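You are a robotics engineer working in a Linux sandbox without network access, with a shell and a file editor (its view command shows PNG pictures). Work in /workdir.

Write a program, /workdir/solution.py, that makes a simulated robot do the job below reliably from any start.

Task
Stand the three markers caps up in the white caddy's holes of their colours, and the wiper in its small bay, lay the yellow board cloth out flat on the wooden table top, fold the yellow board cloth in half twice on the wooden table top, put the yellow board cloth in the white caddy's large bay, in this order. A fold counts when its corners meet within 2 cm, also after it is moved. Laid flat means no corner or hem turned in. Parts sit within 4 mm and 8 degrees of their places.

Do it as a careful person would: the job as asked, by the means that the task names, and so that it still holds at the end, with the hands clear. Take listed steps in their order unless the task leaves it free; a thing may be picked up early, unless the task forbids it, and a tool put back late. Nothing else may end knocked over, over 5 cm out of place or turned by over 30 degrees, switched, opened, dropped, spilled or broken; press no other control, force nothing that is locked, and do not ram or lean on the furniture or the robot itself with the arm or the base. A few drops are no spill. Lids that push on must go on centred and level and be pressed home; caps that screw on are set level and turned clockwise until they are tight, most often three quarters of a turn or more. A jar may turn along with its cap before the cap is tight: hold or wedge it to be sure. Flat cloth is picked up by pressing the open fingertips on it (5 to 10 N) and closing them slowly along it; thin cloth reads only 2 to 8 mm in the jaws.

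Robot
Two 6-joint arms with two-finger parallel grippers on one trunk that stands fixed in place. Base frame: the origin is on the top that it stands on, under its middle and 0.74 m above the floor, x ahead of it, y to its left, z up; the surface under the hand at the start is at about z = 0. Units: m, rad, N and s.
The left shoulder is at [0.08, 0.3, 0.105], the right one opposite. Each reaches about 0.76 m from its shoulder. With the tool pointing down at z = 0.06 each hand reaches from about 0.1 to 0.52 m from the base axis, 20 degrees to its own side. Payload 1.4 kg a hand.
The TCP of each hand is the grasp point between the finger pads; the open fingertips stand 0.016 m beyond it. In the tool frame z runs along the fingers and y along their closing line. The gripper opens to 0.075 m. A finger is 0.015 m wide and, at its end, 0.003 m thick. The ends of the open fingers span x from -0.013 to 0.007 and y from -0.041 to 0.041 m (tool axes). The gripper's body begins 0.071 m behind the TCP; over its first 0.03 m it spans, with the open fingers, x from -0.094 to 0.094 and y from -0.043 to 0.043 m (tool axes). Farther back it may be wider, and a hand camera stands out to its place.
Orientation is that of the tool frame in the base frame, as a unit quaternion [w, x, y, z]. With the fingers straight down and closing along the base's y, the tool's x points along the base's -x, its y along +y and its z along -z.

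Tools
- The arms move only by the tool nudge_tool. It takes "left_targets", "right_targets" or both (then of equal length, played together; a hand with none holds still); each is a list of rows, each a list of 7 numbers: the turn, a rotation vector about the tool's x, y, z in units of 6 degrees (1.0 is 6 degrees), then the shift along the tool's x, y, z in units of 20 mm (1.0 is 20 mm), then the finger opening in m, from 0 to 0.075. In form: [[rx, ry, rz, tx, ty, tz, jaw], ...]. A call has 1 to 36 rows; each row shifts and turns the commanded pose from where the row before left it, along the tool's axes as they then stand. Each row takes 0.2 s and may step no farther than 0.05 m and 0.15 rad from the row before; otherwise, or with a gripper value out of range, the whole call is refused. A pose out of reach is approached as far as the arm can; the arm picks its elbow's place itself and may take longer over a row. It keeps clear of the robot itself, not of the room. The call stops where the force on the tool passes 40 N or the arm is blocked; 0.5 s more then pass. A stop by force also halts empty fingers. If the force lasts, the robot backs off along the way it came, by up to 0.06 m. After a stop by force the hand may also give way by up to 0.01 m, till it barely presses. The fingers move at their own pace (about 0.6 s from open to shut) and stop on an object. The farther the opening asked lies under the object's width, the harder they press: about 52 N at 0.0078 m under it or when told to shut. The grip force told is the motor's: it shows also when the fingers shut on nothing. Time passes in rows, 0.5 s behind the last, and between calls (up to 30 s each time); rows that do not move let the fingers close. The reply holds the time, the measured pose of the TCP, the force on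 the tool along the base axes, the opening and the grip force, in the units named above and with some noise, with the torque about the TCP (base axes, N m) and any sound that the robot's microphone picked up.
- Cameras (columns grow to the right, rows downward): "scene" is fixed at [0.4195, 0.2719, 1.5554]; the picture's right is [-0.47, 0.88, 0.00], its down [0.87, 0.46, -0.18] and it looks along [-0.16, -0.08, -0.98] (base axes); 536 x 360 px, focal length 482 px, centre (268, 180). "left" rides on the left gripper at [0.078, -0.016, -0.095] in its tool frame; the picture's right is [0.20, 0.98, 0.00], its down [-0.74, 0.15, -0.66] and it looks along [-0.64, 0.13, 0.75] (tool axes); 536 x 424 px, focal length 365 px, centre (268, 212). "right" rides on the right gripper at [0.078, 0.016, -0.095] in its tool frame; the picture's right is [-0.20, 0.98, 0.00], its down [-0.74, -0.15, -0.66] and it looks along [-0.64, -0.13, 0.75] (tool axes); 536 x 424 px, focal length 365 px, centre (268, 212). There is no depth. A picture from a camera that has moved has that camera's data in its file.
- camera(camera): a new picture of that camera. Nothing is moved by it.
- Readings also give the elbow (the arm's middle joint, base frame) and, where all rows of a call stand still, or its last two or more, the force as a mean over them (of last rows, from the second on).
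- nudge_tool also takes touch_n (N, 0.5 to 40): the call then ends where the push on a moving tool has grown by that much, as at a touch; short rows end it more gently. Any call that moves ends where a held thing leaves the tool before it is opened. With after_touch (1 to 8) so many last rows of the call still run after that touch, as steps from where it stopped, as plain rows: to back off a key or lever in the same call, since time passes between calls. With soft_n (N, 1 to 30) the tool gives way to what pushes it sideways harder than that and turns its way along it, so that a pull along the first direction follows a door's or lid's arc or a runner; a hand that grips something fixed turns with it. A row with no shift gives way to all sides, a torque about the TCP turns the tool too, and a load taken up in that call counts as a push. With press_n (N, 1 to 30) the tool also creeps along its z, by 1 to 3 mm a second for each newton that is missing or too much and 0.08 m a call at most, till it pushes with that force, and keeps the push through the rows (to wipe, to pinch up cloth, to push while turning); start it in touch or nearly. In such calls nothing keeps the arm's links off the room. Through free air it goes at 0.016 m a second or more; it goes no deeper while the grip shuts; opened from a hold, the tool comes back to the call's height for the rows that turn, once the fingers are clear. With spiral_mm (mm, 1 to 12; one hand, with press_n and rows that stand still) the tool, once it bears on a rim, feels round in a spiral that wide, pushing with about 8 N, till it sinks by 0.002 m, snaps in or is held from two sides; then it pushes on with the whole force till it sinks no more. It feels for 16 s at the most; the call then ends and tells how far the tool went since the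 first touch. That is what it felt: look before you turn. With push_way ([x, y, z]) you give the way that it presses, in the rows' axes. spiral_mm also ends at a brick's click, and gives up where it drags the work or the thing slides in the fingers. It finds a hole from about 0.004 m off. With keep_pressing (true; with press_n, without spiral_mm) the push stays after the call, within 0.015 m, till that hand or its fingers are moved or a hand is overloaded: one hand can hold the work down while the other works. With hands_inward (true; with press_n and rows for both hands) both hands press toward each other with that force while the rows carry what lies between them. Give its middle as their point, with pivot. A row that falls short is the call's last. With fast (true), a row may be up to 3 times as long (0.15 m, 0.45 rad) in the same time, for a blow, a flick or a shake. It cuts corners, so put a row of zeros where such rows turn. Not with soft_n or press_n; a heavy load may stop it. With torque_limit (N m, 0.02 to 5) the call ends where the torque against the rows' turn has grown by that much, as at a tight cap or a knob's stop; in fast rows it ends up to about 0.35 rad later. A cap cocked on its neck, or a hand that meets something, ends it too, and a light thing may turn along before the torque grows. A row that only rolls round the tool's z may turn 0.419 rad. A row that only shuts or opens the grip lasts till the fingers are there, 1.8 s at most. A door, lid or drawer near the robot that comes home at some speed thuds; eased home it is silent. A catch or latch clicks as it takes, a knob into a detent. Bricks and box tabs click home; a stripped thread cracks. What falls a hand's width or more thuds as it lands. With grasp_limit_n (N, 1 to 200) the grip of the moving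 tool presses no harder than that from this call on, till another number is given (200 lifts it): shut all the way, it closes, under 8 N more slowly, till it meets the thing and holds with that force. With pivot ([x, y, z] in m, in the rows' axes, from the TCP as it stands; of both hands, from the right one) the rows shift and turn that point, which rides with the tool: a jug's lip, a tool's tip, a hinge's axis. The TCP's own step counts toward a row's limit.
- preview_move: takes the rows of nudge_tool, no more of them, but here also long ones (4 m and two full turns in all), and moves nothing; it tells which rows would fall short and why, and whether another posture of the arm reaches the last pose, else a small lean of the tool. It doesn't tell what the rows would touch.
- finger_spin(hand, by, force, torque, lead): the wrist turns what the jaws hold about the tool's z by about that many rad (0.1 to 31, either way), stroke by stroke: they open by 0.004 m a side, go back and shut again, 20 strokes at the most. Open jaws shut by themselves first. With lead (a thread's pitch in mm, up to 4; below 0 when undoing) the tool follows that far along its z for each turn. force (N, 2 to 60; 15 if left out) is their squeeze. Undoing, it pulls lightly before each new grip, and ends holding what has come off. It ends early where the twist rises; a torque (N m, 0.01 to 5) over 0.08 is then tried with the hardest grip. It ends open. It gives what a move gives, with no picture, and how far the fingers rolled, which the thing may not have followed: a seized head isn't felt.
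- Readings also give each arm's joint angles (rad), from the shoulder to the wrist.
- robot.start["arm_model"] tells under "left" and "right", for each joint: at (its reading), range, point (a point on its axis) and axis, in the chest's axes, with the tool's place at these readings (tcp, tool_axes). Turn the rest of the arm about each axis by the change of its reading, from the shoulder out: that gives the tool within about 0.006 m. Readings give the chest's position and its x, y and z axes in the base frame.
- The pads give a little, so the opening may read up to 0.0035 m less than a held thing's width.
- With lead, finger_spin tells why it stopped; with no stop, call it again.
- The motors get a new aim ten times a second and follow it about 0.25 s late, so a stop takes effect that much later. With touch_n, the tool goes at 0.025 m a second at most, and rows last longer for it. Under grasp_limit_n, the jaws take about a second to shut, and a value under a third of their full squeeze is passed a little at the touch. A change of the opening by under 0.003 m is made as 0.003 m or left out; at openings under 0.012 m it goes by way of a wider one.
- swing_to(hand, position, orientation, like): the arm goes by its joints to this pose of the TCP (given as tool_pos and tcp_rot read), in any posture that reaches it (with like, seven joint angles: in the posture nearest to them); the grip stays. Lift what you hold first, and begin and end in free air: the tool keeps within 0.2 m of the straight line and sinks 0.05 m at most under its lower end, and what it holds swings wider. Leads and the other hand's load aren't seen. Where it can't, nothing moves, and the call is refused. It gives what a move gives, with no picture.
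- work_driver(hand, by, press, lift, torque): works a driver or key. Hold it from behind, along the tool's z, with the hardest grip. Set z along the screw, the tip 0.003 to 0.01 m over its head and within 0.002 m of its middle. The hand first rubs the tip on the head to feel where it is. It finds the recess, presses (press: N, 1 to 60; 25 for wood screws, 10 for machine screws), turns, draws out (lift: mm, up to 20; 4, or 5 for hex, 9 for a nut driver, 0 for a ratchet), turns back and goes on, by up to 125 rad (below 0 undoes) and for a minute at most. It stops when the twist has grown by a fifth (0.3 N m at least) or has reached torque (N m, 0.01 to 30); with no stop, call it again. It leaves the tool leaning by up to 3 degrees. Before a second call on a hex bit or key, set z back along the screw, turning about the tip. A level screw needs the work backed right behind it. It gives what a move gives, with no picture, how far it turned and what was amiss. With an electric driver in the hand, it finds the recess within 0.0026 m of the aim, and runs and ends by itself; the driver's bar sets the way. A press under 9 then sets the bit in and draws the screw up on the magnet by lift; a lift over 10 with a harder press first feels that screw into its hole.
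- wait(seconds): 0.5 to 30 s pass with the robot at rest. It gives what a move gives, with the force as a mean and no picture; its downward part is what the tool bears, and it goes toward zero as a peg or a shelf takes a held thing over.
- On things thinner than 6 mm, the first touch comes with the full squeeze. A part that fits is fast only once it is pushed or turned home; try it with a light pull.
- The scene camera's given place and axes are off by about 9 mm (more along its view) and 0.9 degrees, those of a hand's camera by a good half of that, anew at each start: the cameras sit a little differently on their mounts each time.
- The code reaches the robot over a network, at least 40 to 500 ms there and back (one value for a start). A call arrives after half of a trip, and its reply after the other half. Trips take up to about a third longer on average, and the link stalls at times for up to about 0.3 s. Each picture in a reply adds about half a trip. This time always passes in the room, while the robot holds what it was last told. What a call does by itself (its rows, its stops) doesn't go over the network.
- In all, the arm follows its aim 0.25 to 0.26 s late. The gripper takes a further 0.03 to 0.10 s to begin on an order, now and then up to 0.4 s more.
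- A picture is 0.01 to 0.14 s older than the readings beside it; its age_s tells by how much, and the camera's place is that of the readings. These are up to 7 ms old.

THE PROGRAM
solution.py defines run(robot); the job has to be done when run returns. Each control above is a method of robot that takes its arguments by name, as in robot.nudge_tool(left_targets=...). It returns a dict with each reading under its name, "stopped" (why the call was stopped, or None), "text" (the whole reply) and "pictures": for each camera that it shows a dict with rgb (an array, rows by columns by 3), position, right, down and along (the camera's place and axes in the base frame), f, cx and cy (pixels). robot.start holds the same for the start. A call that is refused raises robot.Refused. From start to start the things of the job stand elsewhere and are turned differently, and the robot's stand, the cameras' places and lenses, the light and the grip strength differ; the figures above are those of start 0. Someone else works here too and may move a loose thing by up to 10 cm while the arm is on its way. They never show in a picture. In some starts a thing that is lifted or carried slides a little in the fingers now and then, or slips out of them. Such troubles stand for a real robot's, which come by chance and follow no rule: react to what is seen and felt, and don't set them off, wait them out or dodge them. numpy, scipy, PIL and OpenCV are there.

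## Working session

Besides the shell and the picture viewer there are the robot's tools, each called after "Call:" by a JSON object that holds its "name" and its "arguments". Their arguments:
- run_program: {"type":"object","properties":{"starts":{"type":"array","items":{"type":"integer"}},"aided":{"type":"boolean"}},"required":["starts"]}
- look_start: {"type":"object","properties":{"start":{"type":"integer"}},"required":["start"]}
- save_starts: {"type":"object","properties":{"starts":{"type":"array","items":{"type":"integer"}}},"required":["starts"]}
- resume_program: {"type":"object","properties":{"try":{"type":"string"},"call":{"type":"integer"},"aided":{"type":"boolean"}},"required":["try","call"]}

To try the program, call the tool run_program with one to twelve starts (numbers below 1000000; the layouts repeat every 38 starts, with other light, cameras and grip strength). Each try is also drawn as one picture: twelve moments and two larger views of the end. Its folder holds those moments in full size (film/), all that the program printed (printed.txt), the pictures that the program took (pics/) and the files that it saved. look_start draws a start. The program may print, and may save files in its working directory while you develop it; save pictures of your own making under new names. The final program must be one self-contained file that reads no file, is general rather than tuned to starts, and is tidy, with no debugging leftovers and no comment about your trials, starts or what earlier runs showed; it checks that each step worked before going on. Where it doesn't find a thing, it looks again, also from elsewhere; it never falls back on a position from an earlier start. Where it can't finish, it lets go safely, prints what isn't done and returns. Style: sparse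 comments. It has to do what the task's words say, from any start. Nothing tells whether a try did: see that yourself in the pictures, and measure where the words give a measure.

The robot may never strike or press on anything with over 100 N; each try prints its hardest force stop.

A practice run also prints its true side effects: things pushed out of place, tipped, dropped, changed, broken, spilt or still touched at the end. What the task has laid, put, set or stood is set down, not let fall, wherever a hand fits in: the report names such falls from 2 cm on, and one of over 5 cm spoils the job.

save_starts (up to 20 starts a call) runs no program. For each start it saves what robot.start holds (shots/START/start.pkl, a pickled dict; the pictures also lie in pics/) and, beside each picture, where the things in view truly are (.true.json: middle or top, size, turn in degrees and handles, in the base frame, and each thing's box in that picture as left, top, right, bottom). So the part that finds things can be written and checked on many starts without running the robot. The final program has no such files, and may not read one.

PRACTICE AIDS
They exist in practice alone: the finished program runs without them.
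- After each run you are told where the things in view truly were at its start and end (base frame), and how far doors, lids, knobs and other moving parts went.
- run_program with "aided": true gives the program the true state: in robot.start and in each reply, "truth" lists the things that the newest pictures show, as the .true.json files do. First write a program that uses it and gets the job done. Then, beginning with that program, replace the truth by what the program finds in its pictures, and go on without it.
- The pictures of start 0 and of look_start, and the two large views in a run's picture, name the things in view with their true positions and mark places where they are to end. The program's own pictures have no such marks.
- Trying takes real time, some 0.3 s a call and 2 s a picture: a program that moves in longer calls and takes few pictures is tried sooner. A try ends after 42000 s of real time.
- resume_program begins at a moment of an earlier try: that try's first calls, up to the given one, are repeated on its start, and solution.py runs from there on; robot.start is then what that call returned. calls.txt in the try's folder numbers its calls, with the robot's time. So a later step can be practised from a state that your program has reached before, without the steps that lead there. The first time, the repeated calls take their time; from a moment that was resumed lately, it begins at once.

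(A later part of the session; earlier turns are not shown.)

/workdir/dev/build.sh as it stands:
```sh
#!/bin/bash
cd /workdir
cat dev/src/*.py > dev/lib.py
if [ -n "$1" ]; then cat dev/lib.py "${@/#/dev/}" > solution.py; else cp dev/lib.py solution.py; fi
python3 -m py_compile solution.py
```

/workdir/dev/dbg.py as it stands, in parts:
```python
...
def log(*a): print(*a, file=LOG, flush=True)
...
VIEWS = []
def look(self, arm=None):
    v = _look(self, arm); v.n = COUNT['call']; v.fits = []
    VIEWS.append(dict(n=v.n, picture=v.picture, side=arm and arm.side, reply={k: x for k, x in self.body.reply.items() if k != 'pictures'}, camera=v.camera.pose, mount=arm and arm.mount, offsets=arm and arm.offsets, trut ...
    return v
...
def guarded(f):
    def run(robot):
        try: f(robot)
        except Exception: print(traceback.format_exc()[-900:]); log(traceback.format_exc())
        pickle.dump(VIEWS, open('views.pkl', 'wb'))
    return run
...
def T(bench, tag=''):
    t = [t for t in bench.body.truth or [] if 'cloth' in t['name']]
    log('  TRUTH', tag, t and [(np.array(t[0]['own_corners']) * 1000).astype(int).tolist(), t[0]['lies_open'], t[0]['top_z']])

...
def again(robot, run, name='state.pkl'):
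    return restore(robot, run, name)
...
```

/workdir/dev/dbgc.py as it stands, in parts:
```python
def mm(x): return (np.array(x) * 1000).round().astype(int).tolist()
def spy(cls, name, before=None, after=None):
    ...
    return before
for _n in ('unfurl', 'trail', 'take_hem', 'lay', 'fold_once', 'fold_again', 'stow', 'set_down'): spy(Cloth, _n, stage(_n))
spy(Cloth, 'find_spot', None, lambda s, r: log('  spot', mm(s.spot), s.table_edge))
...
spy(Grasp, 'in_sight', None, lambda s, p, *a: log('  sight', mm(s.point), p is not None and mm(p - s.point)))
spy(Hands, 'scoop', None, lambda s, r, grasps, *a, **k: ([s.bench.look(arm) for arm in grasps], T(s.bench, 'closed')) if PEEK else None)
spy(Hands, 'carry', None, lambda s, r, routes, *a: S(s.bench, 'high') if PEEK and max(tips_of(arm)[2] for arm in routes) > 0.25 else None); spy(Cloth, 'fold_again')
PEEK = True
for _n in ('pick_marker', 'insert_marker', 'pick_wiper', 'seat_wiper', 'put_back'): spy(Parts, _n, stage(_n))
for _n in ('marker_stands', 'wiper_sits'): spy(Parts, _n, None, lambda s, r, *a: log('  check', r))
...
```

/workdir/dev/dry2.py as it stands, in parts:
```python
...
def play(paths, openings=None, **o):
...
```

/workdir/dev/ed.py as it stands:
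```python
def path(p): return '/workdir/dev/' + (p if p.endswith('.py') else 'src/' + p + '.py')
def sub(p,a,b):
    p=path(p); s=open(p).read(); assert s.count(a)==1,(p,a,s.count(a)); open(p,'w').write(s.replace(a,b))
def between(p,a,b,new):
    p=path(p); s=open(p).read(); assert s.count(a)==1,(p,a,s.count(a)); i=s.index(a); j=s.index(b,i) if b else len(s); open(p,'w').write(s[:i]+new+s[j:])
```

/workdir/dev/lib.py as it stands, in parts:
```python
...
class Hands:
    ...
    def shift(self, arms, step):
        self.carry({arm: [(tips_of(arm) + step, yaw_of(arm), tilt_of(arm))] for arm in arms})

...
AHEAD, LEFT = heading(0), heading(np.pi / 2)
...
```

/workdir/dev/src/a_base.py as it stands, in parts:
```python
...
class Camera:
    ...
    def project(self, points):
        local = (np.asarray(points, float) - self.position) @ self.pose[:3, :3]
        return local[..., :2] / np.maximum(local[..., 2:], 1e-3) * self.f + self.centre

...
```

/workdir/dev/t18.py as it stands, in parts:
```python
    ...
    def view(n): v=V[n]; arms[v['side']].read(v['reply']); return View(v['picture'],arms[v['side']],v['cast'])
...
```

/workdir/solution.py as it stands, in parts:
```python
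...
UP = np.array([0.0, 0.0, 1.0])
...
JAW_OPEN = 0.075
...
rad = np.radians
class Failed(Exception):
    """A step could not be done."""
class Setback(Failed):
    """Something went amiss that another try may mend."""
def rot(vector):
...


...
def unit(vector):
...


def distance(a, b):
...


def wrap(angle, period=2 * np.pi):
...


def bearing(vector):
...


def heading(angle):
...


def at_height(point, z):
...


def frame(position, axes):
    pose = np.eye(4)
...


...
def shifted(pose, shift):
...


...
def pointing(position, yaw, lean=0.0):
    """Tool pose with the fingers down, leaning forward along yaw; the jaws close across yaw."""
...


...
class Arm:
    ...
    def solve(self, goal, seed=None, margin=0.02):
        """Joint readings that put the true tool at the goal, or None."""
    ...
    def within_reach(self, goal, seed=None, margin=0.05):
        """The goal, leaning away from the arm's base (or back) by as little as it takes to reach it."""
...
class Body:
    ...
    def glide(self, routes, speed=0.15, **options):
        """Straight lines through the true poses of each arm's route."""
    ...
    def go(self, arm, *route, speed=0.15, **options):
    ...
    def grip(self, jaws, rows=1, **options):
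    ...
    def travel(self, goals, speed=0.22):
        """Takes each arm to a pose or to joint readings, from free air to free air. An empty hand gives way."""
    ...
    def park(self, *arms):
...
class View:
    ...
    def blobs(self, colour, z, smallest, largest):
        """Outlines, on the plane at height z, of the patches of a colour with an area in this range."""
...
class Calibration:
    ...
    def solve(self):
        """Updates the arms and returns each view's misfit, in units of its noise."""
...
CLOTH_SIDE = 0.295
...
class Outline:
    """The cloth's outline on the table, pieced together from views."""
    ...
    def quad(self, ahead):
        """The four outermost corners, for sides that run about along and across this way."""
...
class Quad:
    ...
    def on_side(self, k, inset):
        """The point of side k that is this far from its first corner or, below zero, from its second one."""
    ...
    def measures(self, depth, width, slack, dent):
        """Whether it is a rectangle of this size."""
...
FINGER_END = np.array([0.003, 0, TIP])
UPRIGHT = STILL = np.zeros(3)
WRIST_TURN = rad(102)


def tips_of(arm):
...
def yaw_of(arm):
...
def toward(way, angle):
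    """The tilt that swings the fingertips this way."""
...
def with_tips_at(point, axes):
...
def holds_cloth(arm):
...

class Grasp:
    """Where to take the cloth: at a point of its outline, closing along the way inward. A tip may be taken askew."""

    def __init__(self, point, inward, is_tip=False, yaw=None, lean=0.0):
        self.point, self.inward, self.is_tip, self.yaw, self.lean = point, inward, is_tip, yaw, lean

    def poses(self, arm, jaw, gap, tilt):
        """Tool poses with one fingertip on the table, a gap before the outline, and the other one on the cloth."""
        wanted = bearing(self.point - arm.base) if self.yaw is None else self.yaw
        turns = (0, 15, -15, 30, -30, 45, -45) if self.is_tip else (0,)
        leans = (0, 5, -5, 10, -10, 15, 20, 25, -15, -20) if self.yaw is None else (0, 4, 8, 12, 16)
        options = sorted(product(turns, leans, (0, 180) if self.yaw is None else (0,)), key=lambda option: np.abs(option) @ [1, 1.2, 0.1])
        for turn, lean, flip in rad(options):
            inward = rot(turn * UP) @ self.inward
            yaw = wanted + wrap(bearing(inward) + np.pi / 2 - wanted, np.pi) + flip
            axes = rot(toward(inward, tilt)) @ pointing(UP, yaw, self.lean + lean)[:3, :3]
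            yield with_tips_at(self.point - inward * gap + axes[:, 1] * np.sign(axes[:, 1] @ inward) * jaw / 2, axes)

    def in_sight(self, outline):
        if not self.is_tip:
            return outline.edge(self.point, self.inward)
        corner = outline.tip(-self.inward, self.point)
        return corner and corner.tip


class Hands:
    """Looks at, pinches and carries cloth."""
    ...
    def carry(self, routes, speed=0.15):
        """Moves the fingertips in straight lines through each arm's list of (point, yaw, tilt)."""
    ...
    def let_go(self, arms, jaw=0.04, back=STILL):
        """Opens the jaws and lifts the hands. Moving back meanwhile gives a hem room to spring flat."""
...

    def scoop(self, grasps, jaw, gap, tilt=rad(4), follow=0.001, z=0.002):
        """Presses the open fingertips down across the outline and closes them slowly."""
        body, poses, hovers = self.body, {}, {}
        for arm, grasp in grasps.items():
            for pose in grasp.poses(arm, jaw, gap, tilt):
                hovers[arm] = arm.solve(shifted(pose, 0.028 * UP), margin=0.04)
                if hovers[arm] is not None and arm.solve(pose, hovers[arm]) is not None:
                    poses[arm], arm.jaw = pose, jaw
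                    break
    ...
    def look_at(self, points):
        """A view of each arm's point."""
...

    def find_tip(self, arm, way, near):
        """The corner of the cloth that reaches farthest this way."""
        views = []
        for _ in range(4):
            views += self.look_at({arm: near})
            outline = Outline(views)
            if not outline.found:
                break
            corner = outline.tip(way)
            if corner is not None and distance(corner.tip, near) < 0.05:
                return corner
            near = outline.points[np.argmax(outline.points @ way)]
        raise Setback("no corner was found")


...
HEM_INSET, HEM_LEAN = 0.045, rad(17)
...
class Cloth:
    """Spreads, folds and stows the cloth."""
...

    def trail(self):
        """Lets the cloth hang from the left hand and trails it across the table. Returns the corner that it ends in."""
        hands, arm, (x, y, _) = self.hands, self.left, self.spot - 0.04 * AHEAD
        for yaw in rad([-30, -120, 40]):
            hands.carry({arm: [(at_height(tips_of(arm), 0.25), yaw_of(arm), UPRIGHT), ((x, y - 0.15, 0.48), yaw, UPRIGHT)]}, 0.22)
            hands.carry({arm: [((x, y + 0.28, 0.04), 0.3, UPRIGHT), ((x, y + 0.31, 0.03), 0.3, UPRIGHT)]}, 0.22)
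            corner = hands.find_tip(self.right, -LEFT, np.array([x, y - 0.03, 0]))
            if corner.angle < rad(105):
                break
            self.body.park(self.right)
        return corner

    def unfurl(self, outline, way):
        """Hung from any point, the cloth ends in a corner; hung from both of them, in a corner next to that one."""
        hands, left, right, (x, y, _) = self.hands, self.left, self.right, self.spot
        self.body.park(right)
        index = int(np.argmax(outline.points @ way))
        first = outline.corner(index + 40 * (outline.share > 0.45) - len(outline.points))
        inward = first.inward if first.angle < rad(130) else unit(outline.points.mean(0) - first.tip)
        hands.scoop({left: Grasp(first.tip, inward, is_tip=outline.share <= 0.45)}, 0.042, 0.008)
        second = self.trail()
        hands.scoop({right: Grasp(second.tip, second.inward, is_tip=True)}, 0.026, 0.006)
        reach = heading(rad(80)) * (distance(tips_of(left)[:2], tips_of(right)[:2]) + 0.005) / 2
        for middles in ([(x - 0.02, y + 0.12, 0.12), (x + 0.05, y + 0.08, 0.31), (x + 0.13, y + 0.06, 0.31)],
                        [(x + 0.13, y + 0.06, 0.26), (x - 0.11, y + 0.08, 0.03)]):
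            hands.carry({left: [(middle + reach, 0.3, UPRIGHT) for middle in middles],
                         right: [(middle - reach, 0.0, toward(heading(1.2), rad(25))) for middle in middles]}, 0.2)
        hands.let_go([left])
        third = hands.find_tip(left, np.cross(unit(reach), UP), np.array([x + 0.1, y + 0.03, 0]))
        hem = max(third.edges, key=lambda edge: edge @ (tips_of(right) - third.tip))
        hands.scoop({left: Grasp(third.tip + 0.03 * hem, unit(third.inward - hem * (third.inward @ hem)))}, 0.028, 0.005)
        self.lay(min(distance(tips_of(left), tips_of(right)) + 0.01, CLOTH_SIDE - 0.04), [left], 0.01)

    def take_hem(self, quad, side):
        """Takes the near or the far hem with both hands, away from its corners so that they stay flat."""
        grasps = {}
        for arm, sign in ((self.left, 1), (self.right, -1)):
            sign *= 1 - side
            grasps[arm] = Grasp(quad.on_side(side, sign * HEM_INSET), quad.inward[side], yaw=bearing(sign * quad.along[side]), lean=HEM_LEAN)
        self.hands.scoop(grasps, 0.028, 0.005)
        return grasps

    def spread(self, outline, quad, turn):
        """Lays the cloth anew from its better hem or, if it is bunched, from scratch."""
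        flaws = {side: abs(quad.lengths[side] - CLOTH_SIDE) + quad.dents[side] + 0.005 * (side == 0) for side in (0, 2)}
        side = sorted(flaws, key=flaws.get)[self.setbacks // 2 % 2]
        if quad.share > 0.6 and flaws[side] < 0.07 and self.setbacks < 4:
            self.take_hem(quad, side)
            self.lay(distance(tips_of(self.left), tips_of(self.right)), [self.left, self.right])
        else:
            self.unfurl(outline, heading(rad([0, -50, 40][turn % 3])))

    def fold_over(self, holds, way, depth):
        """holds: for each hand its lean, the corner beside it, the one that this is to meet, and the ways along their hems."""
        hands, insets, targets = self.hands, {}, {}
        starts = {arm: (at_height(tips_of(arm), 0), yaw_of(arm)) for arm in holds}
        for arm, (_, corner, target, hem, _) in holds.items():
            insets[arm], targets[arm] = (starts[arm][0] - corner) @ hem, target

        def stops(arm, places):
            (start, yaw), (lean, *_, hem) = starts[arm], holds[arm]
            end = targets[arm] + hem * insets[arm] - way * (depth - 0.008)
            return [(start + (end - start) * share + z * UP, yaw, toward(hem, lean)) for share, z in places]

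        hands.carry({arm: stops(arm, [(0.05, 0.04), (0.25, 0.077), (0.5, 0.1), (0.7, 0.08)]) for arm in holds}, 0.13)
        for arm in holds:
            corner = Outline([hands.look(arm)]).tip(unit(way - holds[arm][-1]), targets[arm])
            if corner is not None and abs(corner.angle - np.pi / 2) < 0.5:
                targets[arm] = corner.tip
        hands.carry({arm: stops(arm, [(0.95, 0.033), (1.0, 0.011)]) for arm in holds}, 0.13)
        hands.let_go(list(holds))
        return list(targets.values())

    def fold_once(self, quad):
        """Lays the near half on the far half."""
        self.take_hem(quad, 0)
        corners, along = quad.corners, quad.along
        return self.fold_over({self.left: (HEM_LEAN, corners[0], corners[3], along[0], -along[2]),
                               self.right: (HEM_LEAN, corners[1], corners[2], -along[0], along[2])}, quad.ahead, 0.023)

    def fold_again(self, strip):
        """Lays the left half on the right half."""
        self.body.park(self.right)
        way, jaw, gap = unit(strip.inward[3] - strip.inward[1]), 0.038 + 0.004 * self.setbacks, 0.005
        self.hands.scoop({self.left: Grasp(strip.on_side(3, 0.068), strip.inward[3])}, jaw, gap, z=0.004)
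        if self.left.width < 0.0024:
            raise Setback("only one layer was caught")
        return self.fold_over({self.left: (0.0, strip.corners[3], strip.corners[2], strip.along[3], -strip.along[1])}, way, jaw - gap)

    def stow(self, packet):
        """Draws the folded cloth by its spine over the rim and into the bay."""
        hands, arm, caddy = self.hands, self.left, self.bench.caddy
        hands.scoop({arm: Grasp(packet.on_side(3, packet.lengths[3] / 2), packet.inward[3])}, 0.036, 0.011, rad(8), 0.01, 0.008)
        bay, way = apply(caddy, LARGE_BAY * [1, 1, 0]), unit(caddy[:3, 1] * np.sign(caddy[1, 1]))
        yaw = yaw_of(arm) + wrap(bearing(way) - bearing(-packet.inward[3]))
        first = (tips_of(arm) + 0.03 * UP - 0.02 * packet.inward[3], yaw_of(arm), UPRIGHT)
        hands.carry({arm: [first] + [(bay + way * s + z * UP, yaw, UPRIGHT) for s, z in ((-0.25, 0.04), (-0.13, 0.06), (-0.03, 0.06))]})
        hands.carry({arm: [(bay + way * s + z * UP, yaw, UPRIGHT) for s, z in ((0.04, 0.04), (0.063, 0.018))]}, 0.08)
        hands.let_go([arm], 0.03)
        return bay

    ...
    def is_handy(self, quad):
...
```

View /workdir/view/a.png

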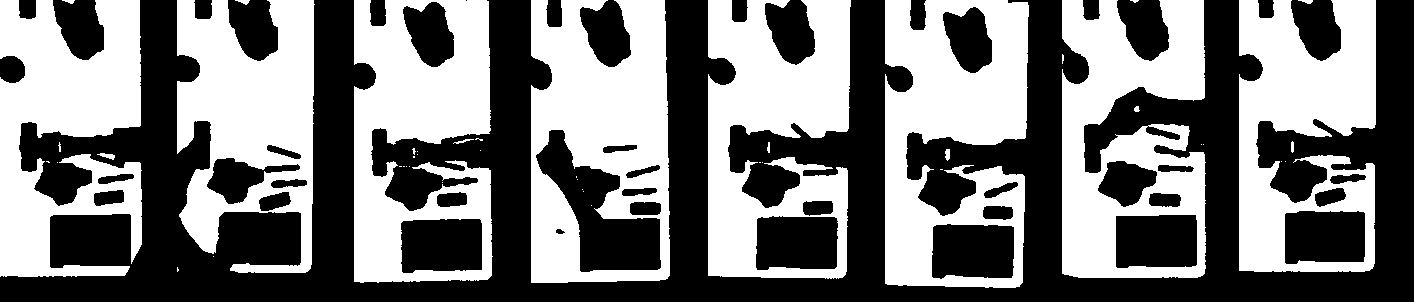

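```bash
cd /workdir && cat > /tmp/e3.py <<'E'
import sys; sys.path.insert(0,'dev')
from ed import *
between('i_hands','class Grasp:','    def in_sight','''class Grasp:
    """Where to take the cloth: across a point of its outline, closing along the way inward. One fingertip comes down
    on the table, a gap before the outline, the other one so deep on the cloth. A tip may be taken askew."""

    def __init__(self, point, inward, depth, gap=0.005, tilt=rad(4), is_tip=False, yaw=None, lean=0.0):
        self.point, self.inward, self.is_tip, self.yaw, self.lean = point, inward, is_tip, yaw, lean
        self.jaw, self.gap, self.tilt = depth + gap, gap, tilt

    def poses(self, arm):
        wanted = bearing(self.point - arm.base) if self.yaw is None else self.yaw
        turns = (0, 15, -15, 30, -30, 45, -45) if self.is_tip else (0,)
        leans = (0, 5, -5, 10, -10, 15, 20, 25, -15, -20) if self.yaw is None else (0, 4, 8, 12, 16)
        options = sorted(product(turns, leans, (0, 180) if self.yaw is None else (0,)), key=lambda option: np.abs(option) @ [1, 1.2, 0.1])
        for turn, lean, flip in rad(options):
            inward = rot(turn * UP) @ self.inward
            yaw = wanted + wrap(bearing(inward) + np.pi / 2 - wanted, np.pi) + flip
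            axes = rot(toward(inward, self.tilt)) @ pointing(UP, yaw, self.lean + lean)[:3, :3]
            yield with_tips_at(self.point - inward * self.gap + axes[:, 1] * np.sign(axes[:, 1] @ inward) * self.jaw / 2, axes)

''')
between('i_hands','    def scoop(','    def look(','''    def scoop(self, grasps, follow=0.001, z=0.002):
        """Takes the cloth; a hand that has closed on nothing tries again."""
        for _ in range(3):
            self.pinch({arm: grasp for arm, grasp in grasps.items() if not holds_cloth(arm)}, follow, z)
            if all(map(holds_cloth, grasps)):
                return
        raise Setback("the fingers closed on nothing")

    def pinch(self, grasps, follow, z):
        """Presses the open fingertips down across the outline, closes them slowly and lifts them a little."""
        body, poses, hovers = self.body, {}, {}
        for arm, grasp in grasps.items():
            for pose in grasp.poses(arm):
                hovers[arm] = arm.solve(shifted(pose, 0.028 * UP), margin=0.04)
                if hovers[arm] is not None and arm.solve(pose, hovers[arm]) is not None:
                    poses[arm], arm.jaw = pose, grasp.jaw
                    break
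            else:
                raise Setback(f"the {arm.side} hand cannot reach the cloth")
        body.travel(hovers)
        for arm, grasp in grasps.items():
            point = grasp.in_sight(Outline([self.look(arm)], z))
            if point is None:
                raise Setback("the cloth has moved")
            poses[arm], grasp.point = shifted(poses[arm], point - grasp.point), point
        body.glide({arm: [shifted(pose, 0.01 * UP), shifted(pose, -0.003 * UP)] for arm, pose in poses.items()}, 0.07)
        press = dict(press_n=V["press"], push_way=unit(sum(-pose[2, :3] for pose in poses.values())).tolist())
        body.grip({arm: arm.jaw for arm in poses}, 2, **press)
        rows = 4 if follow > 0.002 else V["rows"]
        shares, paths = np.arange(1, rows + 1) / rows, {}
        for arm, pose in poses.items():
            roll = np.arcsin(arm.pose[2, 1]) - np.arcsin(pose[2, 1])
            level = arm.read_pose @ frame(FINGER_END, rot([roll, 0, 0])) @ frame(-FINGER_END, np.eye(3))
            paths[arm] = [shifted(level, grasps[arm].inward * share * follow) if rows > 1 else arm.read_pose for share in shares]
        stopped = body.play(paths, np.r_[1 - 0.8 * shares[:-1], 0], **press)
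        for _ in range(3):
            stopped = stopped and body.grip({arm: 0.0 for arm in poses}, 2, **press)
        # Pressing leaves the aim far under the table top; a call of its own brings it back.
        body.play({arm: [shifted(arm.read_pose, height * UP) for height in (0.012, 0.024, 0.034)] for arm in poses})

    def catch(self, arm, top):
        """Takes the lowest corner of the cloth that hangs from this point."""
        tip, out, rays = top - 0.35 * UP, bearing(top - arm.base), []
        arm.jaw = JAW_OPEN
        for side in (-0.3, 0.3, -0.3, 0.3, -0.3, 0.3):
            self.body.travel({arm: arm.within_reach(pointing(tip - 0.12 * heading(out + 2 * side), out + side, rad(60)))})
            ray = lowest_ray(self.look(arm), tip)
            rays = [] if ray is None else rays[-1:] + [ray]
            tip, miss = crossing(rays if len(rays) == 2 else rays + [(tip + 0.08 * UP * (ray is None), UP)])
            tip[2] = np.clip(tip[2], 0.13, top[2] - 0.18)
            if len(rays) == 2 and miss < 0.005:
                axes = pointing(UP, bearing(tip - arm.base), rad(80))[:3, :3]
                grasp = frame(tip - axes @ [0.008, 0, 0.002], axes)
                self.body.travel({arm: shifted(grasp, -0.07 * axes[:, 2])})
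                self.body.go(arm, grasp, speed=0.08)
                self.body.play({arm: [arm.read_pose] * 4}, [0.75, 0.5, 0.25, 0])
                if holds_cloth(arm):
                    return
                arm.jaw, rays = JAW_OPEN, []
                self.body.go(arm, shifted(grasp, -0.07 * axes[:, 2]))
        raise Setback("the hanging corner was not caught")

''')
sub('i_hands','''class Grasp:''','''def lowest_ray(view, line):
    """The eye and the way from it to the lowest point of the cloth that hangs about this upright line, or None."""
    camera = view.camera
    pixels = max((blob.pixels for blob in view.blobs("yellow", 0.0, -1, np.inf)), key=len, default=[])
    if len(pixels) < 80:
        return None
    rays = np.c_[(pixels - camera.centre) / camera.f, np.ones(len(pixels))] @ camera.pose[:3, :3].T
    return camera.position, unit(rays[np.argmin(rays[:, 2] / (rays @ at_height(line - camera.position, 0)))])


def crossing(rays):
    """The point nearest to these lines, and how far they miss it."""
    planes = [np.eye(3) - np.outer(way, way) for _, way in rays]
    start = rays[-1][0]
    point = start + np.linalg.lstsq(sum(planes), sum(plane @ (eye - start) for plane, (eye, _) in zip(planes, rays)), rcond=1e-6)[0]
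    return point, max(np.linalg.norm(plane @ (point - eye)) for plane, (eye, _) in zip(planes, rays))


class Grasp:''')
between('i_hands','    def find_tip(',None,'''    def find_tip(self, arm, way, near):
        """The corner of the cloth that reaches farthest this way."""
        views = []
        for _ in range(5):
            views += self.look_at({arm: near})
            outline = Outline(views)
            corner = outline.tip(way)
            if corner is not None and distance(corner.tip, near) < 0.05:
                return corner
            near = outline.points[np.argmax(outline.points @ way)] if outline.found else near - 0.08 * way
        raise Setback("no corner was found")
''')
sub('i_hands','''WRIST_TURN = rad(102)
''','''WRIST_TURN = rad(102)
V = dict(press=7, rows=1, inset=0.045, depth=(0.023, 0.023), tilt=(4, 4), taut=0.0)
''')
between('j_cloth','    def trail(self):','    def spread(','''    def unfurl(self, outline, way):
        """Hung from any point, the cloth ends in a corner; hung from both of them, in a corner next to that one."""
        hands, left, right, (x, y, _) = self.hands, self.left, self.right, self.spot
        self.body.park(right)
        index = int(np.argmax(outline.points @ way))
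        first = outline.corner(index + 40 * (outline.share > 0.45) - len(outline.points))
        inward = first.inward if first.angle < rad(130) else unit(outline.points.mean(0) - first.tip)
        hands.scoop({left: Grasp(first.tip, inward, 0.034, 0.008, is_tip=outline.share <= 0.45)})
        top = self.spot + [0.01, 0, 0.56]
        hands.carry({left: [(at_height(tips_of(left), 0.25), yaw_of(left), UPRIGHT), (top, bearing(top - left.base), UPRIGHT)]}, 0.22)
        hands.catch(right, tips_of(left))
        reach, out = heading(rad(80)) * distance(tips_of(left), tips_of(right)) / 2, self.table_edge + 0.07
        for middles in ([(x + 0.1, y + 0.07, 0.34), (out, y + 0.06, 0.32)], [(out, y + 0.06, 0.16), (x - 0.11, y + 0.08, 0.03)]):
            hands.carry({left: [(middle + reach, 0.0, UPRIGHT) for middle in middles],
                         right: [(middle - reach, rad(80), toward(heading(1.2), rad(25))) for middle in middles]}, 0.2)
        hands.let_go([left])
        third = hands.find_tip(left, np.cross(unit(reach), UP), np.array([x + 0.08, y + 0.04, 0]))
        hem = max(third.edges, key=lambda edge: edge @ (tips_of(right) - third.tip))
        hands.scoop({left: Grasp(third.tip + 0.03 * hem, unit(third.inward - hem * (third.inward @ hem)), 0.02)})
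        self.lay(min(distance(tips_of(left), tips_of(right)) + 0.01, CLOTH_SIDE - 0.04), [left], 0.01)

    def take_hem(self, quad, side):
        """Takes the near or the far hem with both hands, away from its corners so that they stay flat."""
        grasps = {}
        for arm, sign, depth, tilt in zip((self.left, self.right), (1, -1), V["depth"], V["tilt"]):
            sign *= 1 - side
            grasps[arm] = Grasp(quad.on_side(side, sign * V["inset"]), quad.inward[side], depth, tilt=rad(tilt), yaw=bearing(sign * quad.along[side]), lean=HEM_LEAN)
        self.hands.scoop(grasps)
        return grasps

''')
sub('j_cloth','''            self.lay(distance(tips_of(self.left), tips_of(self.right)), [self.left, self.right])''','''            span = max(distance(tips_of(self.left), tips_of(self.right)), min(quad.lengths[side], CLOTH_SIDE) - 2 * V["inset"])
            self.lay(span + V["taut"], [self.left, self.right])''')
sub('j_cloth','''        way, jaw, gap = unit(strip.inward[3] - strip.inward[1]), 0.038 + 0.004 * self.setbacks, 0.005
        self.hands.scoop({self.left: Grasp(strip.on_side(3, 0.068), strip.inward[3])}, jaw, gap, z=0.004)''','''        way, depth = unit(strip.inward[3] - strip.inward[1]), 0.033 + 0.004 * self.setbacks
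        self.hands.scoop({self.left: Grasp(strip.on_side(3, 0.068), strip.inward[3], depth)}, z=0.004)''')
sub('j_cloth','way, jaw - gap)','way, depth)')
sub('j_cloth','''packet.inward[3])}, 0.036, 0.011, rad(8), 0.01, 0.008)''','''packet.inward[3], 0.025, 0.011, rad(8))}, 0.01, 0.008)''')
sub('j_cloth','quad.ahead, 0.023)','quad.ahead, np.mean(V["depth"]))')
sub('dbgc.py',"'unfurl', 'trail', 'take_hem'","'unfurl', 'take_hem'")
sub('dbgc.py',"for _n in ('pick_marker', 'insert_marker',","for _n in ('pick_marker', 'move_marker', 'press_home', 'insert_marker',")
sub('dbgc.py',"spy(Hands, 'scoop', None,","""_crossing = crossing
def crossing(rays):
    r = _crossing(rays); log('  crossing', mm(r[0]), mm(r[1])); return r
spy(Hands, 'catch', None, lambda s, r, arm, *a: (s.bench.look(arm), T(s.bench, 'caught')))
spy(Hands, 'pinch', None,""")
E
python3 /tmp/e3.py
cat > dev/exp_s1.py <<'E'
import random, os
random.seed(os.urandom(8))
def draw_variant():
    c = random.choice
    V.update(press=c([4, 7]), rows=c([1, 4]), inset=c([0.018, 0.018, 0.03, 0.045]), depth=(c([.012, .016, .02, .024]), c([.012, .016, .02, .024])), tilt=(c([0, 4, 8]), c([0, 4, 8])), taut=c([0.0, 0.008]))
_take_hem = Cloth.take_hem
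def take_hem(self, quad, side):
    draw_variant(); log('VARIANT', dict(V, side=side))
    return _take_hem(self, quad, side)
Cloth.take_hem = take_hem
_is_flat = Cloth.is_flat
LAYS = []
_lay = Cloth.lay
def lay(self, *a):
    _lay(self, *a); LAYS.append(1); V.update(press=7, rows=1)
Cloth.lay = lay
def is_flat(self, quad):
    log('  flat?', _is_flat(self, quad), 'handy?', self.is_handy(quad))
    return (len(LAYS) >= 5 or self.body.reply['clock'] > 560) and quad.measures(CLOTH_SIDE, CLOTH_SIDE, 0.035, 0.025)
Cloth.is_flat = is_flat
_measure = Hands.measure
def measure(self, *a):
    if self.body.reply['clock'] > 760: raise Failed('time')
    return _measure(self, *a)
Hands.measure = measure
run = guarded(run)
E
dev/build.sh dbg.py dbgc.py exp_s1.py; python3 -m pyflakes solution.py 2>&1 | head; cat dev/dry2.py
```

```text
python3.13: No module named pyflakes
import sys,pickle; sys.path.insert(0,'dev'); import lib; from lib import *
np.set_printoptions(linewidth=200, suppress=True, precision=3)
class Fake:
    def __init__(s): s.start=pickle.load(open('/workdir/runs/011_start3/start.pkl','rb'))
b=Bench(Fake()); body=b.body; L,R=b.left,b.right
def gap(): return np.linalg.norm(L.skeleton(L.joints)[:,None]-R.skeleton(R.joints),axis=2).min()
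def selfgap(a):
    P=a.forward(a.joints); pts=apply(P,[[0.1,0,-0.11],[0.08,0,-0.07],[0,0,-0.07],[-0.05,0,-0.07]]); sk=a.skeleton(a.joints)[:14]; sk=np.r_[sk,[a.base+0.02*UP]]
    return np.linalg.norm(pts[:,None]-sk,axis=2).min()
def play(paths, openings=None, **o):
    g=9; sg=9
    for k in range(len(next(iter(paths.values())))):
        for a,path in paths.items():
            q=a.solve(path[k],a.joints,margin=-0.05)
            if q is None: print('   no IK',a.side,path[k][:3,3]); continue
            a.joints=q; sg=min(sg,selfgap(a))
        g=min(g,gap())
    for a in paths:
        a.read_pose=a.forward(a.joints); a.width=.002
        if openings is not None: a.jaw*=openings[-1]
    print('  rows',k+1,'gap %.3f self %.3f'%(g,sg),*[(a.side[0],(tips_of(a)*1000).astype(int).tolist(),np.degrees(a.joints).astype(int).tolist(),int(np.degrees(np.linalg.norm(tilt_of(a))))) for a in paths])
body.play=play
Hands.look=lambda s,a=None:None
class O:
    def __init__(s,*a): pass
    def tip(s,*a): return None
lib.Outline=O; Grasp.in_sight=lambda s,o:s.point
P=lambda *a:np.array(a,float)
def poly(c):
    o=Outline.__new__(Outline); c=np.array(c); o.points=np.concatenate([np.linspace(a,b,int(distance(a,b)/.002),endpoint=False) for a,b in zip(c,np.roll(c,-1,0))])
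    o.share=cv2.contourArea(np.float32(c[:,:2]))/CLOTH_SIDE**2; o.found=True; o.seen=np.ones(len(o.points),bool); return o
if __name__=='__main__':
    c=Cloth(b); c.spot=P(.33,.115,0); c.table_edge=.5; b.caddy=flat_frame(.303,.665,0); H=c.hands
    body.park(L,R); H.look_at({L:P(.42,.2,0),R:P(.3,-.06,0)})
    def ft(arm,way,near):
        H.look_at({arm:near})
        if arm is L: return Corner(near,heading(rad(211)),heading(rad(121)))
        return Corner(near,-heading(bearing(way)+.8),-heading(bearing(way)-.8))
    H.find_tip=ft
    print('unfurl'); c.unfurl(poly([P(.315,.405,0),P(.2,.53,0),P(.08,.46,0),P(.19,.33,0)]),AHEAD)
    print('measure'); H.look_around(square_at(c.spot-.03*AHEAD,.23,.26)); q=poly(square_at(c.spot)).quad(AHEAD)
    print('relay'); c.take_hem(q,2); c.lay(distance(tips_of(L),tips_of(R)),[L,R])
    print('fold1'); c.fold_once(q); s=poly(square_at(c.spot+AHEAD*.074,.148)).quad(AHEAD); print('fold2'); c.fold_again(s)
    print('stow'); c.stow(poly(square_at(c.spot+AHEAD*.074-LEFT*.074,.148,.148)).quad(AHEAD))
```

```bash
cd /workdir && python3 - <<'E'
import sys; sys.path.insert(0,'dev')
from ed import *
sub('dry2.py',"P=lambda *a","""TIPZ=0.2
def fake_ray(view,line):
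    e=(R.pose@R.mount)[:3,3]; t=at_height(tips_of(L),TIPZ)+[0.01,0.01,0]; c=Camera(R.pose@R.mount,dict(f=365,cx=268,cy=212)); print('   tip px',c.project(t)); return e,unit(t-e)
lib.lowest_ray=fake_ray
P=lambda *a""")
sub('dry2.py',"    print('measure')","""    for TIPZ in (0.15,0.3,0.36):
        body.park(L,R); L.jaw=0; H.carry({L:[(c.spot+[.01,0,.56],-.5,UPRIGHT)]}); print('catch',TIPZ); H.catch(R,tips_of(L)); H.shift([R],-.1*LEFT); H.carry({L:[(P(.3,.3,.14),0,UPRIGHT)]})
    V['inset']=0.018
    print('measure')""")
E
python3 dev/dry2.py 2>&1 | cut -c1-190
```

```text
  rows 8 gap 0.562 self 0.093 ('l', [201, 441, 123], [-44, -16, 114, 70, 89, 0], 11) ('r', [259, -282, 123], [4, -16, 114, 70, 89, 0], 11)
  rows 10 gap 0.228 self 0.097 ('l', [393, 201, 108], [16, 27, 69, 82, 89, 0], 0) ('r', [278, -75, 108], [45, 19, 81, 78, 89, 0], 0)
unfurl
  rows 7 gap 0.248 self 0.093 ('r', [259, -282, 123], [4, -16, 114, 70, 89, 0], 11)
  rows 16 gap 0.498 self 0.143 ('l', [302, 406, 29], [-30, 10, 111, 60, 92, 51], 3)
  rows 4 gap 0.594 self 0.210 ('l', [302, 406, -1], [-30, 12, 116, 53, 92, 51], 4)
  rows 2 gap 0.595 self 0.212 ('l', [302, 406, -1], [-30, 12, 116, 53, 92, 51], 4)
  rows 1 gap 0.595 self 0.212 ('l', [302, 406, -1], [-30, 12, 116, 53, 92, 51], 4)
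  rows 3 gap 0.594 self 0.210 ('l', [302, 406, 32], [-30, 10, 111, 61, 92, 51], 4)
  rows 23 gap 0.458 self 0.172 ('l', [339, 115, 559], [33, -4, 37, 57, 90, 0], 90)
  rows 11 gap 0.217 self 0.099 ('r', [238, 78, 199], [76, -6, 108, 23, 121, 20], 59)
   tip px [235.728 166.273]
  rows 6 gap 0.214 self 0.251 ('r', [343, 8, 188], [36, -6, 110, 21, 58, -20], 60)
   tip px [326.934 166.72 ]
  rows 5 gap 0.274 self 0.275 ('r', [319, 80, 214], [55, -10, 127, -17, 89, 0], 80)
  rows 6 gap 0.235 self 0.308 ('r', [358, 137, 202], [55, 5, 115, -20, 89, 0], 80)
  rows 4 gap 0.235 self 0.365 ('r', [358, 137, 202], [55, 5, 115, -20, 89, 0], 80)
  rows 14 gap 0.237 self 0.159 ('l', [601, 351, 319], [-4, 35, 24, 63, 90, -5], 57) ('r', [538, -1, 319], [30, 34, 28, 59, 73, -46], 59)
  rows 15 gap 0.301 self 0.102 ('l', [251, 371, 29], [-16, -2, 124, 57, 89, -16], 0) ('r', [188, 18, 29], [69, 4, 119, 31, 90, -10], 25)
  rows 1 gap 0.301 self 0.102 ('l', [251, 371, 29], [-16, -2, 124, 57, 89, -16], 0)
  rows 3 gap 0.301 self 0.103 ('l', [251, 371, 79], [-16, -4, 115, 68, 89, -16], 0)
  rows 8 gap 0.208 self 0.110 ('l', [383, 159, 108], [23, 29, 67, 83, 89, 0], 0)
  rows 10 gap 0.138 self 0.143 ('l', [380, 145, 28], [20, 29, 85, 67, 92, 52], 4)
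  rows 4 gap 0.155 self 0.249 ('l', [380, 145, -2], [20, 31, 90, 61, 92, 52], 4)
  rows 2 gap 0.155 self 0.256 ('l', [380, 145, -2], [20, 31, 90, 61, 92, 52], 4)
  rows 1 gap 0.155 self 0.256 ('l', [380, 145, -2], [20, 31, 90, 61, 92, 52], 4)
  rows 3 gap 0.155 self 0.246 ('l', [380, 145, 31], [20, 29, 85, 68, 92, 52], 4)
  rows 17 gap 0.153 self 0.170 ('l', [554, 245, 339], [-8, 30, 31, 75, 62, 82], 49) ('r', [554, 4, 339], [30, 33, 32, 50, 74, -47], 64)
  rows 16 gap 0.173 self 0.121 ('l', [194, 245, 11], [-16, -20, 149, 56, 73, 62], 16) ('r', [194, 4, 11], [64, 11, 113, 39, 82, -14], 17)
  rows 4 gap 0.172 self 0.110 ('l', [182, 245, 11], [-18, -23, 150, 58, 73, 60], 17) ('r', [182, 4, 11], [66, 10, 114, 38, 83, -12], 17)
  rows 3 gap 0.173 self 0.104 ('l', [170, 245, 61], [-18, -30, 142, 73, 73, 55], 17) ('r', [170, 4, 61], [68, 6, 107, 49, 83, -10], 17)
  rows 13 gap 0.175 self 0.087 ('l', [201, 441, 123], [-44, -16, 114, 70, 90, 0], 11) ('r', [259, -282, 123], [4, -16, 114, 70, 89, 0], 11)
  rows 20 gap 0.458 self 0.094 ('l', [339, 115, 559], [31, -4, 37, 57, 88, 4], 90)
catch 0.15
  rows 11 gap 0.210 self 0.099 ('r', [238, 78, 199], [76, -6, 108, 23, 121, 20], 59)
   tip px [221.327  91.994]
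  rows 6 gap 0.209 self 0.250 ('r', [343, 8, 141], [36, -5, 120, 10, 58, -20], 60)
   tip px [326.347 162.777]
  rows 5 gap 0.287 self 0.270 ('r', [319, 80, 164], [55, -6, 136, -30, 89, 0], 80)
  rows 6 gap 0.265 self 0.307 ('r', [358, 137, 152], [55, 9, 123, -32, 89, 0], 80)
  rows 4 gap 0.265 self 0.368 ('r', [358, 137, 152], [55, 9, 123, -32, 89, 0], 80)
  rows 5 gap 0.273 self 0.292 ('r', [358, 37, 152], [44, -6, 139, -32, 78, -2], 80)
  rows 17 gap 0.281 self 0.113 ('l', [299, 300, 139], [0, 3, 93, 82, 89, 0], 0)
  rows 13 gap 0.308 self 0.093 ('l', [201, 441, 123], [-44, -16, 114, 70, 90, 0], 11) ('r', [259, -282, 123], [4, -16, 114, 70, 89, 0], 11)
  rows 20 gap 0.458 self 0.094 ('l', [339, 115, 559], [31, -4, 37, 57, 88, 4], 90)
catch 0.3
  rows 11 gap 0.210 self 0.099 ('r', [238, 78, 199], [76, -6, 108, 23, 121, 20], 59)
   tip px [261.672 300.084]
  rows 6 gap 0.198 self 0.257 ('r', [343, 8, 283], [36, -2, 85, 42, 58, -20], 60)
   tip px [328.099 174.563]
  rows 5 gap 0.201 self 0.280 ('r', [319, 80, 314], [55, -11, 105, 5, 89, 0], 80)
  rows 6 gap 0.183 self 0.325 ('r', [358, 137, 302], [55, 3, 95, 1, 89, 0], 80)
  rows 4 gap 0.183 self 0.361 ('r', [358, 137, 302], [55, 3, 95, 1, 89, 0], 80)
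  rows 5 gap 0.194 self 0.312 ('r', [358, 37, 302], [44, -13, 110, 3, 78, -2], 80)
  rows 17 gap 0.225 self 0.113 ('l', [299, 300, 139], [0, 3, 93, 82, 89, 0], 0)
  rows 13 gap 0.313 self 0.093 ('l', [201, 441, 123], [-44, -16, 114, 70, 90, 0], 11) ('r', [259, -282, 123], [4, -16, 114, 70, 89, 0], 11)
  rows 20 gap 0.458 self 0.094 ('l', [339, 115, 559], [31, -4, 37, 57, 88, 4], 90)
catch 0.36
  rows 11 gap 0.210 self 0.099 ('r', [238, 78, 199], [76, -6, 108, 23, 121, 20], 59)
   tip px [275.647 372.165]
  rows 6 gap 0.186 self 0.250 ('r', [343, 8, 340], [36, 4, 63, 57, 58, -20], 60)
   tip px [328.793 179.247]
  rows 5 gap 0.165 self 0.261 ('r', [319, 80, 374], [55, -7, 88, 19, 89, 0], 80)
  rows 6 gap 0.157 self 0.326 ('r', [358, 137, 362], [55, 6, 77, 16, 89, 0], 80)
  rows 4 gap 0.157 self 0.347 ('r', [358, 137, 362], [55, 6, 77, 16, 89, 0], 80)
  rows 5 gap 0.164 self 0.319 ('r', [358, 37, 362], [44, -10, 93, 17, 78, -2], 80)
  rows 17 gap 0.201 self 0.113 ('l', [299, 300, 139], [0, 3, 93, 82, 89, 0], 0)
measure
  rows 15 gap 0.153 self 0.112 ('l', [254, 240, 108], [29, -12, 115, 76, 89, -69], 0) ('r', [170, -36, 108], [67, 13, 89, 76, 89, 0], 0)
  rows 13 gap 0.144 self 0.136 ('l', [388, 243, 108], [9, 24, 74, 80, 89, 0], 0) ('r', [381, -35, 108], [39, 40, 48, 84, 90, 0], 6)
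relay
  rows 15 gap 0.227 self 0.144 ('l', [468, 244, 28], [6, 36, 73, 72, 72, -83], 17) ('r', [468, -14, 28], [33, 60, 29, 83, 73, -55], 17)
  rows 4 gap 0.248 self 0.251 ('l', [468, 244, -2], [6, 37, 78, 65, 72, -83], 17) ('r', [468, -14, -2], [33, 58, 41, 73, 73, -55], 17)
  rows 2 gap 0.248 self 0.270 ('l', [468, 244, -2], [6, 37, 78, 65, 72, -83], 17) ('r', [468, -14, -2], [33, 58, 41, 73, 73, -55], 17)
  rows 1 gap 0.248 self 0.270 ('l', [468, 244, -2], [6, 37, 78, 65, 72, -83], 17) ('r', [468, -14, -2], [33, 58, 41, 73, 73, -55], 17)
  rows 3 gap 0.248 self 0.243 ('l', [468, 244, 31], [6, 36, 73, 72, 72, -83], 17) ('r', [468, -14, 31], [33, 61, 28, 84, 73, -55], 17)
  rows 13 gap 0.251 self 0.243 ('l', [554, 244, 339], [5, 25, 32, 75, 72, -83], 49) ('r', [554, -14, 339], [28, 31, 33, 53, 74, -58], 62)
  rows 16 gap 0.229 self 0.119 ('l', [194, 244, 11], [19, -29, 147, 56, 73, -69], 17) ('r', [194, -14, 11], [64, 7, 118, 38, 82, -24], 17)
  rows 4 gap 0.228 self 0.108 ('l', [182, 244, 11], [20, -32, 148, 57, 74, -67], 17) ('r', [182, -14, 11], [66, 6, 119, 38, 83, -22], 17)
  rows 3 gap 0.226 self 0.102 ('l', [170, 244, 61], [23, -37, 139, 71, 74, -65], 17) ('r', [170, -14, 61], [68, 2, 112, 49, 83, -20], 17)
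fold1
  rows 5 gap 0.226 self 0.110 ('l', [191, 244, 28], [21, -36, 146, 59, 75, -67], 17) ('r', [191, -14, 28], [66, 4, 117, 40, 86, -23], 17)
  rows 4 gap 0.228 self 0.110 ('l', [191, 244, -1], [21, -34, 152, 51, 75, -67], 17) ('r', [191, -14, -1], [66, 7, 122, 33, 86, -23], 17)
  rows 2 gap 0.228 self 0.113 ('l', [191, 244, -1], [21, -34, 152, 51, 75, -67], 17) ('r', [191, -14, -1], [66, 7, 122, 33, 86, -23], 17)
  rows 1 gap 0.228 self 0.113 ('l', [191, 244, -1], [21, -34, 152, 51, 75, -67], 17) ('r', [191, -14, -1], [66, 7, 122, 33, 86, -23], 17)
  rows 3 gap 0.228 self 0.110 ('l', [191, 244, 32], [21, -36, 145, 60, 75, -67], 17) ('r', [191, -14, 32], [66, 4, 117, 41, 86, -23], 17)
  rows 10 gap 0.230 self 0.124 ('l', [381, 244, 79], [8, 10, 98, 68, 73, -81], 17) ('r', [381, -14, 79], [40, 31, 70, 67, 77, -48], 17)
  rows 6 gap 0.244 self 0.264 ('l', [462, 244, 10], [6, 31, 85, 60, 73, -83], 17) ('r', [462, -14, 10], [34, 50, 53, 66, 76, -54], 17)
  rows 1 gap 0.248 self 0.284 ('l', [462, 244, 10], [6, 31, 85, 60, 73, -83], 17) ('r', [462, -14, 10], [34, 50, 53, 66, 76, -54], 17)
  rows 3 gap 0.248 self 0.252 ('l', [462, 244, 60], [6, 29, 76, 71, 73, -83], 17) ('r', [462, -14, 60], [34, 52, 38, 79, 76, -54], 17)
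fold2
  rows 14 gap 0.252 self 0.093 ('r', [259, -282, 123], [4, -16, 114, 70, 89, 0], 11)
  rows 16 gap 0.543 self 0.146 ('l', [409, 248, 29], [5, 29, 85, 64, 86, 5], 3)
  rows 4 gap 0.543 self 0.183 ('l', [409, 248, -1], [5, 31, 89, 58, 86, 5], 3)
  rows 2 gap 0.544 self 0.192 ('l', [409, 248, -1], [5, 31, 89, 58, 86, 5], 3)
  rows 1 gap 0.544 self 0.192 ('l', [409, 248, -1], [5, 31, 89, 58, 86, 5], 3)
  rows 3 gap 0.543 self 0.180 ('l', [409, 248, 32], [5, 29, 84, 65, 86, 5], 3)
Traceback (most recent call last):
  File "/workdir/dev/dry2.py", line 50, in <module>
    print('fold1'); c.fold_once(q); s=poly(square_at(c.spot+AHEAD*.074,.148)).quad(AHEAD); print('fold2'); c.fold_again(s)
                                                                                                           ~~~~~~~~~~~~^^^
  File "/workdir/dev/lib.py", line 1770, in fold_again
    raise Setback("only one layer was caught")
lib.Setback: only one layer was caught
```

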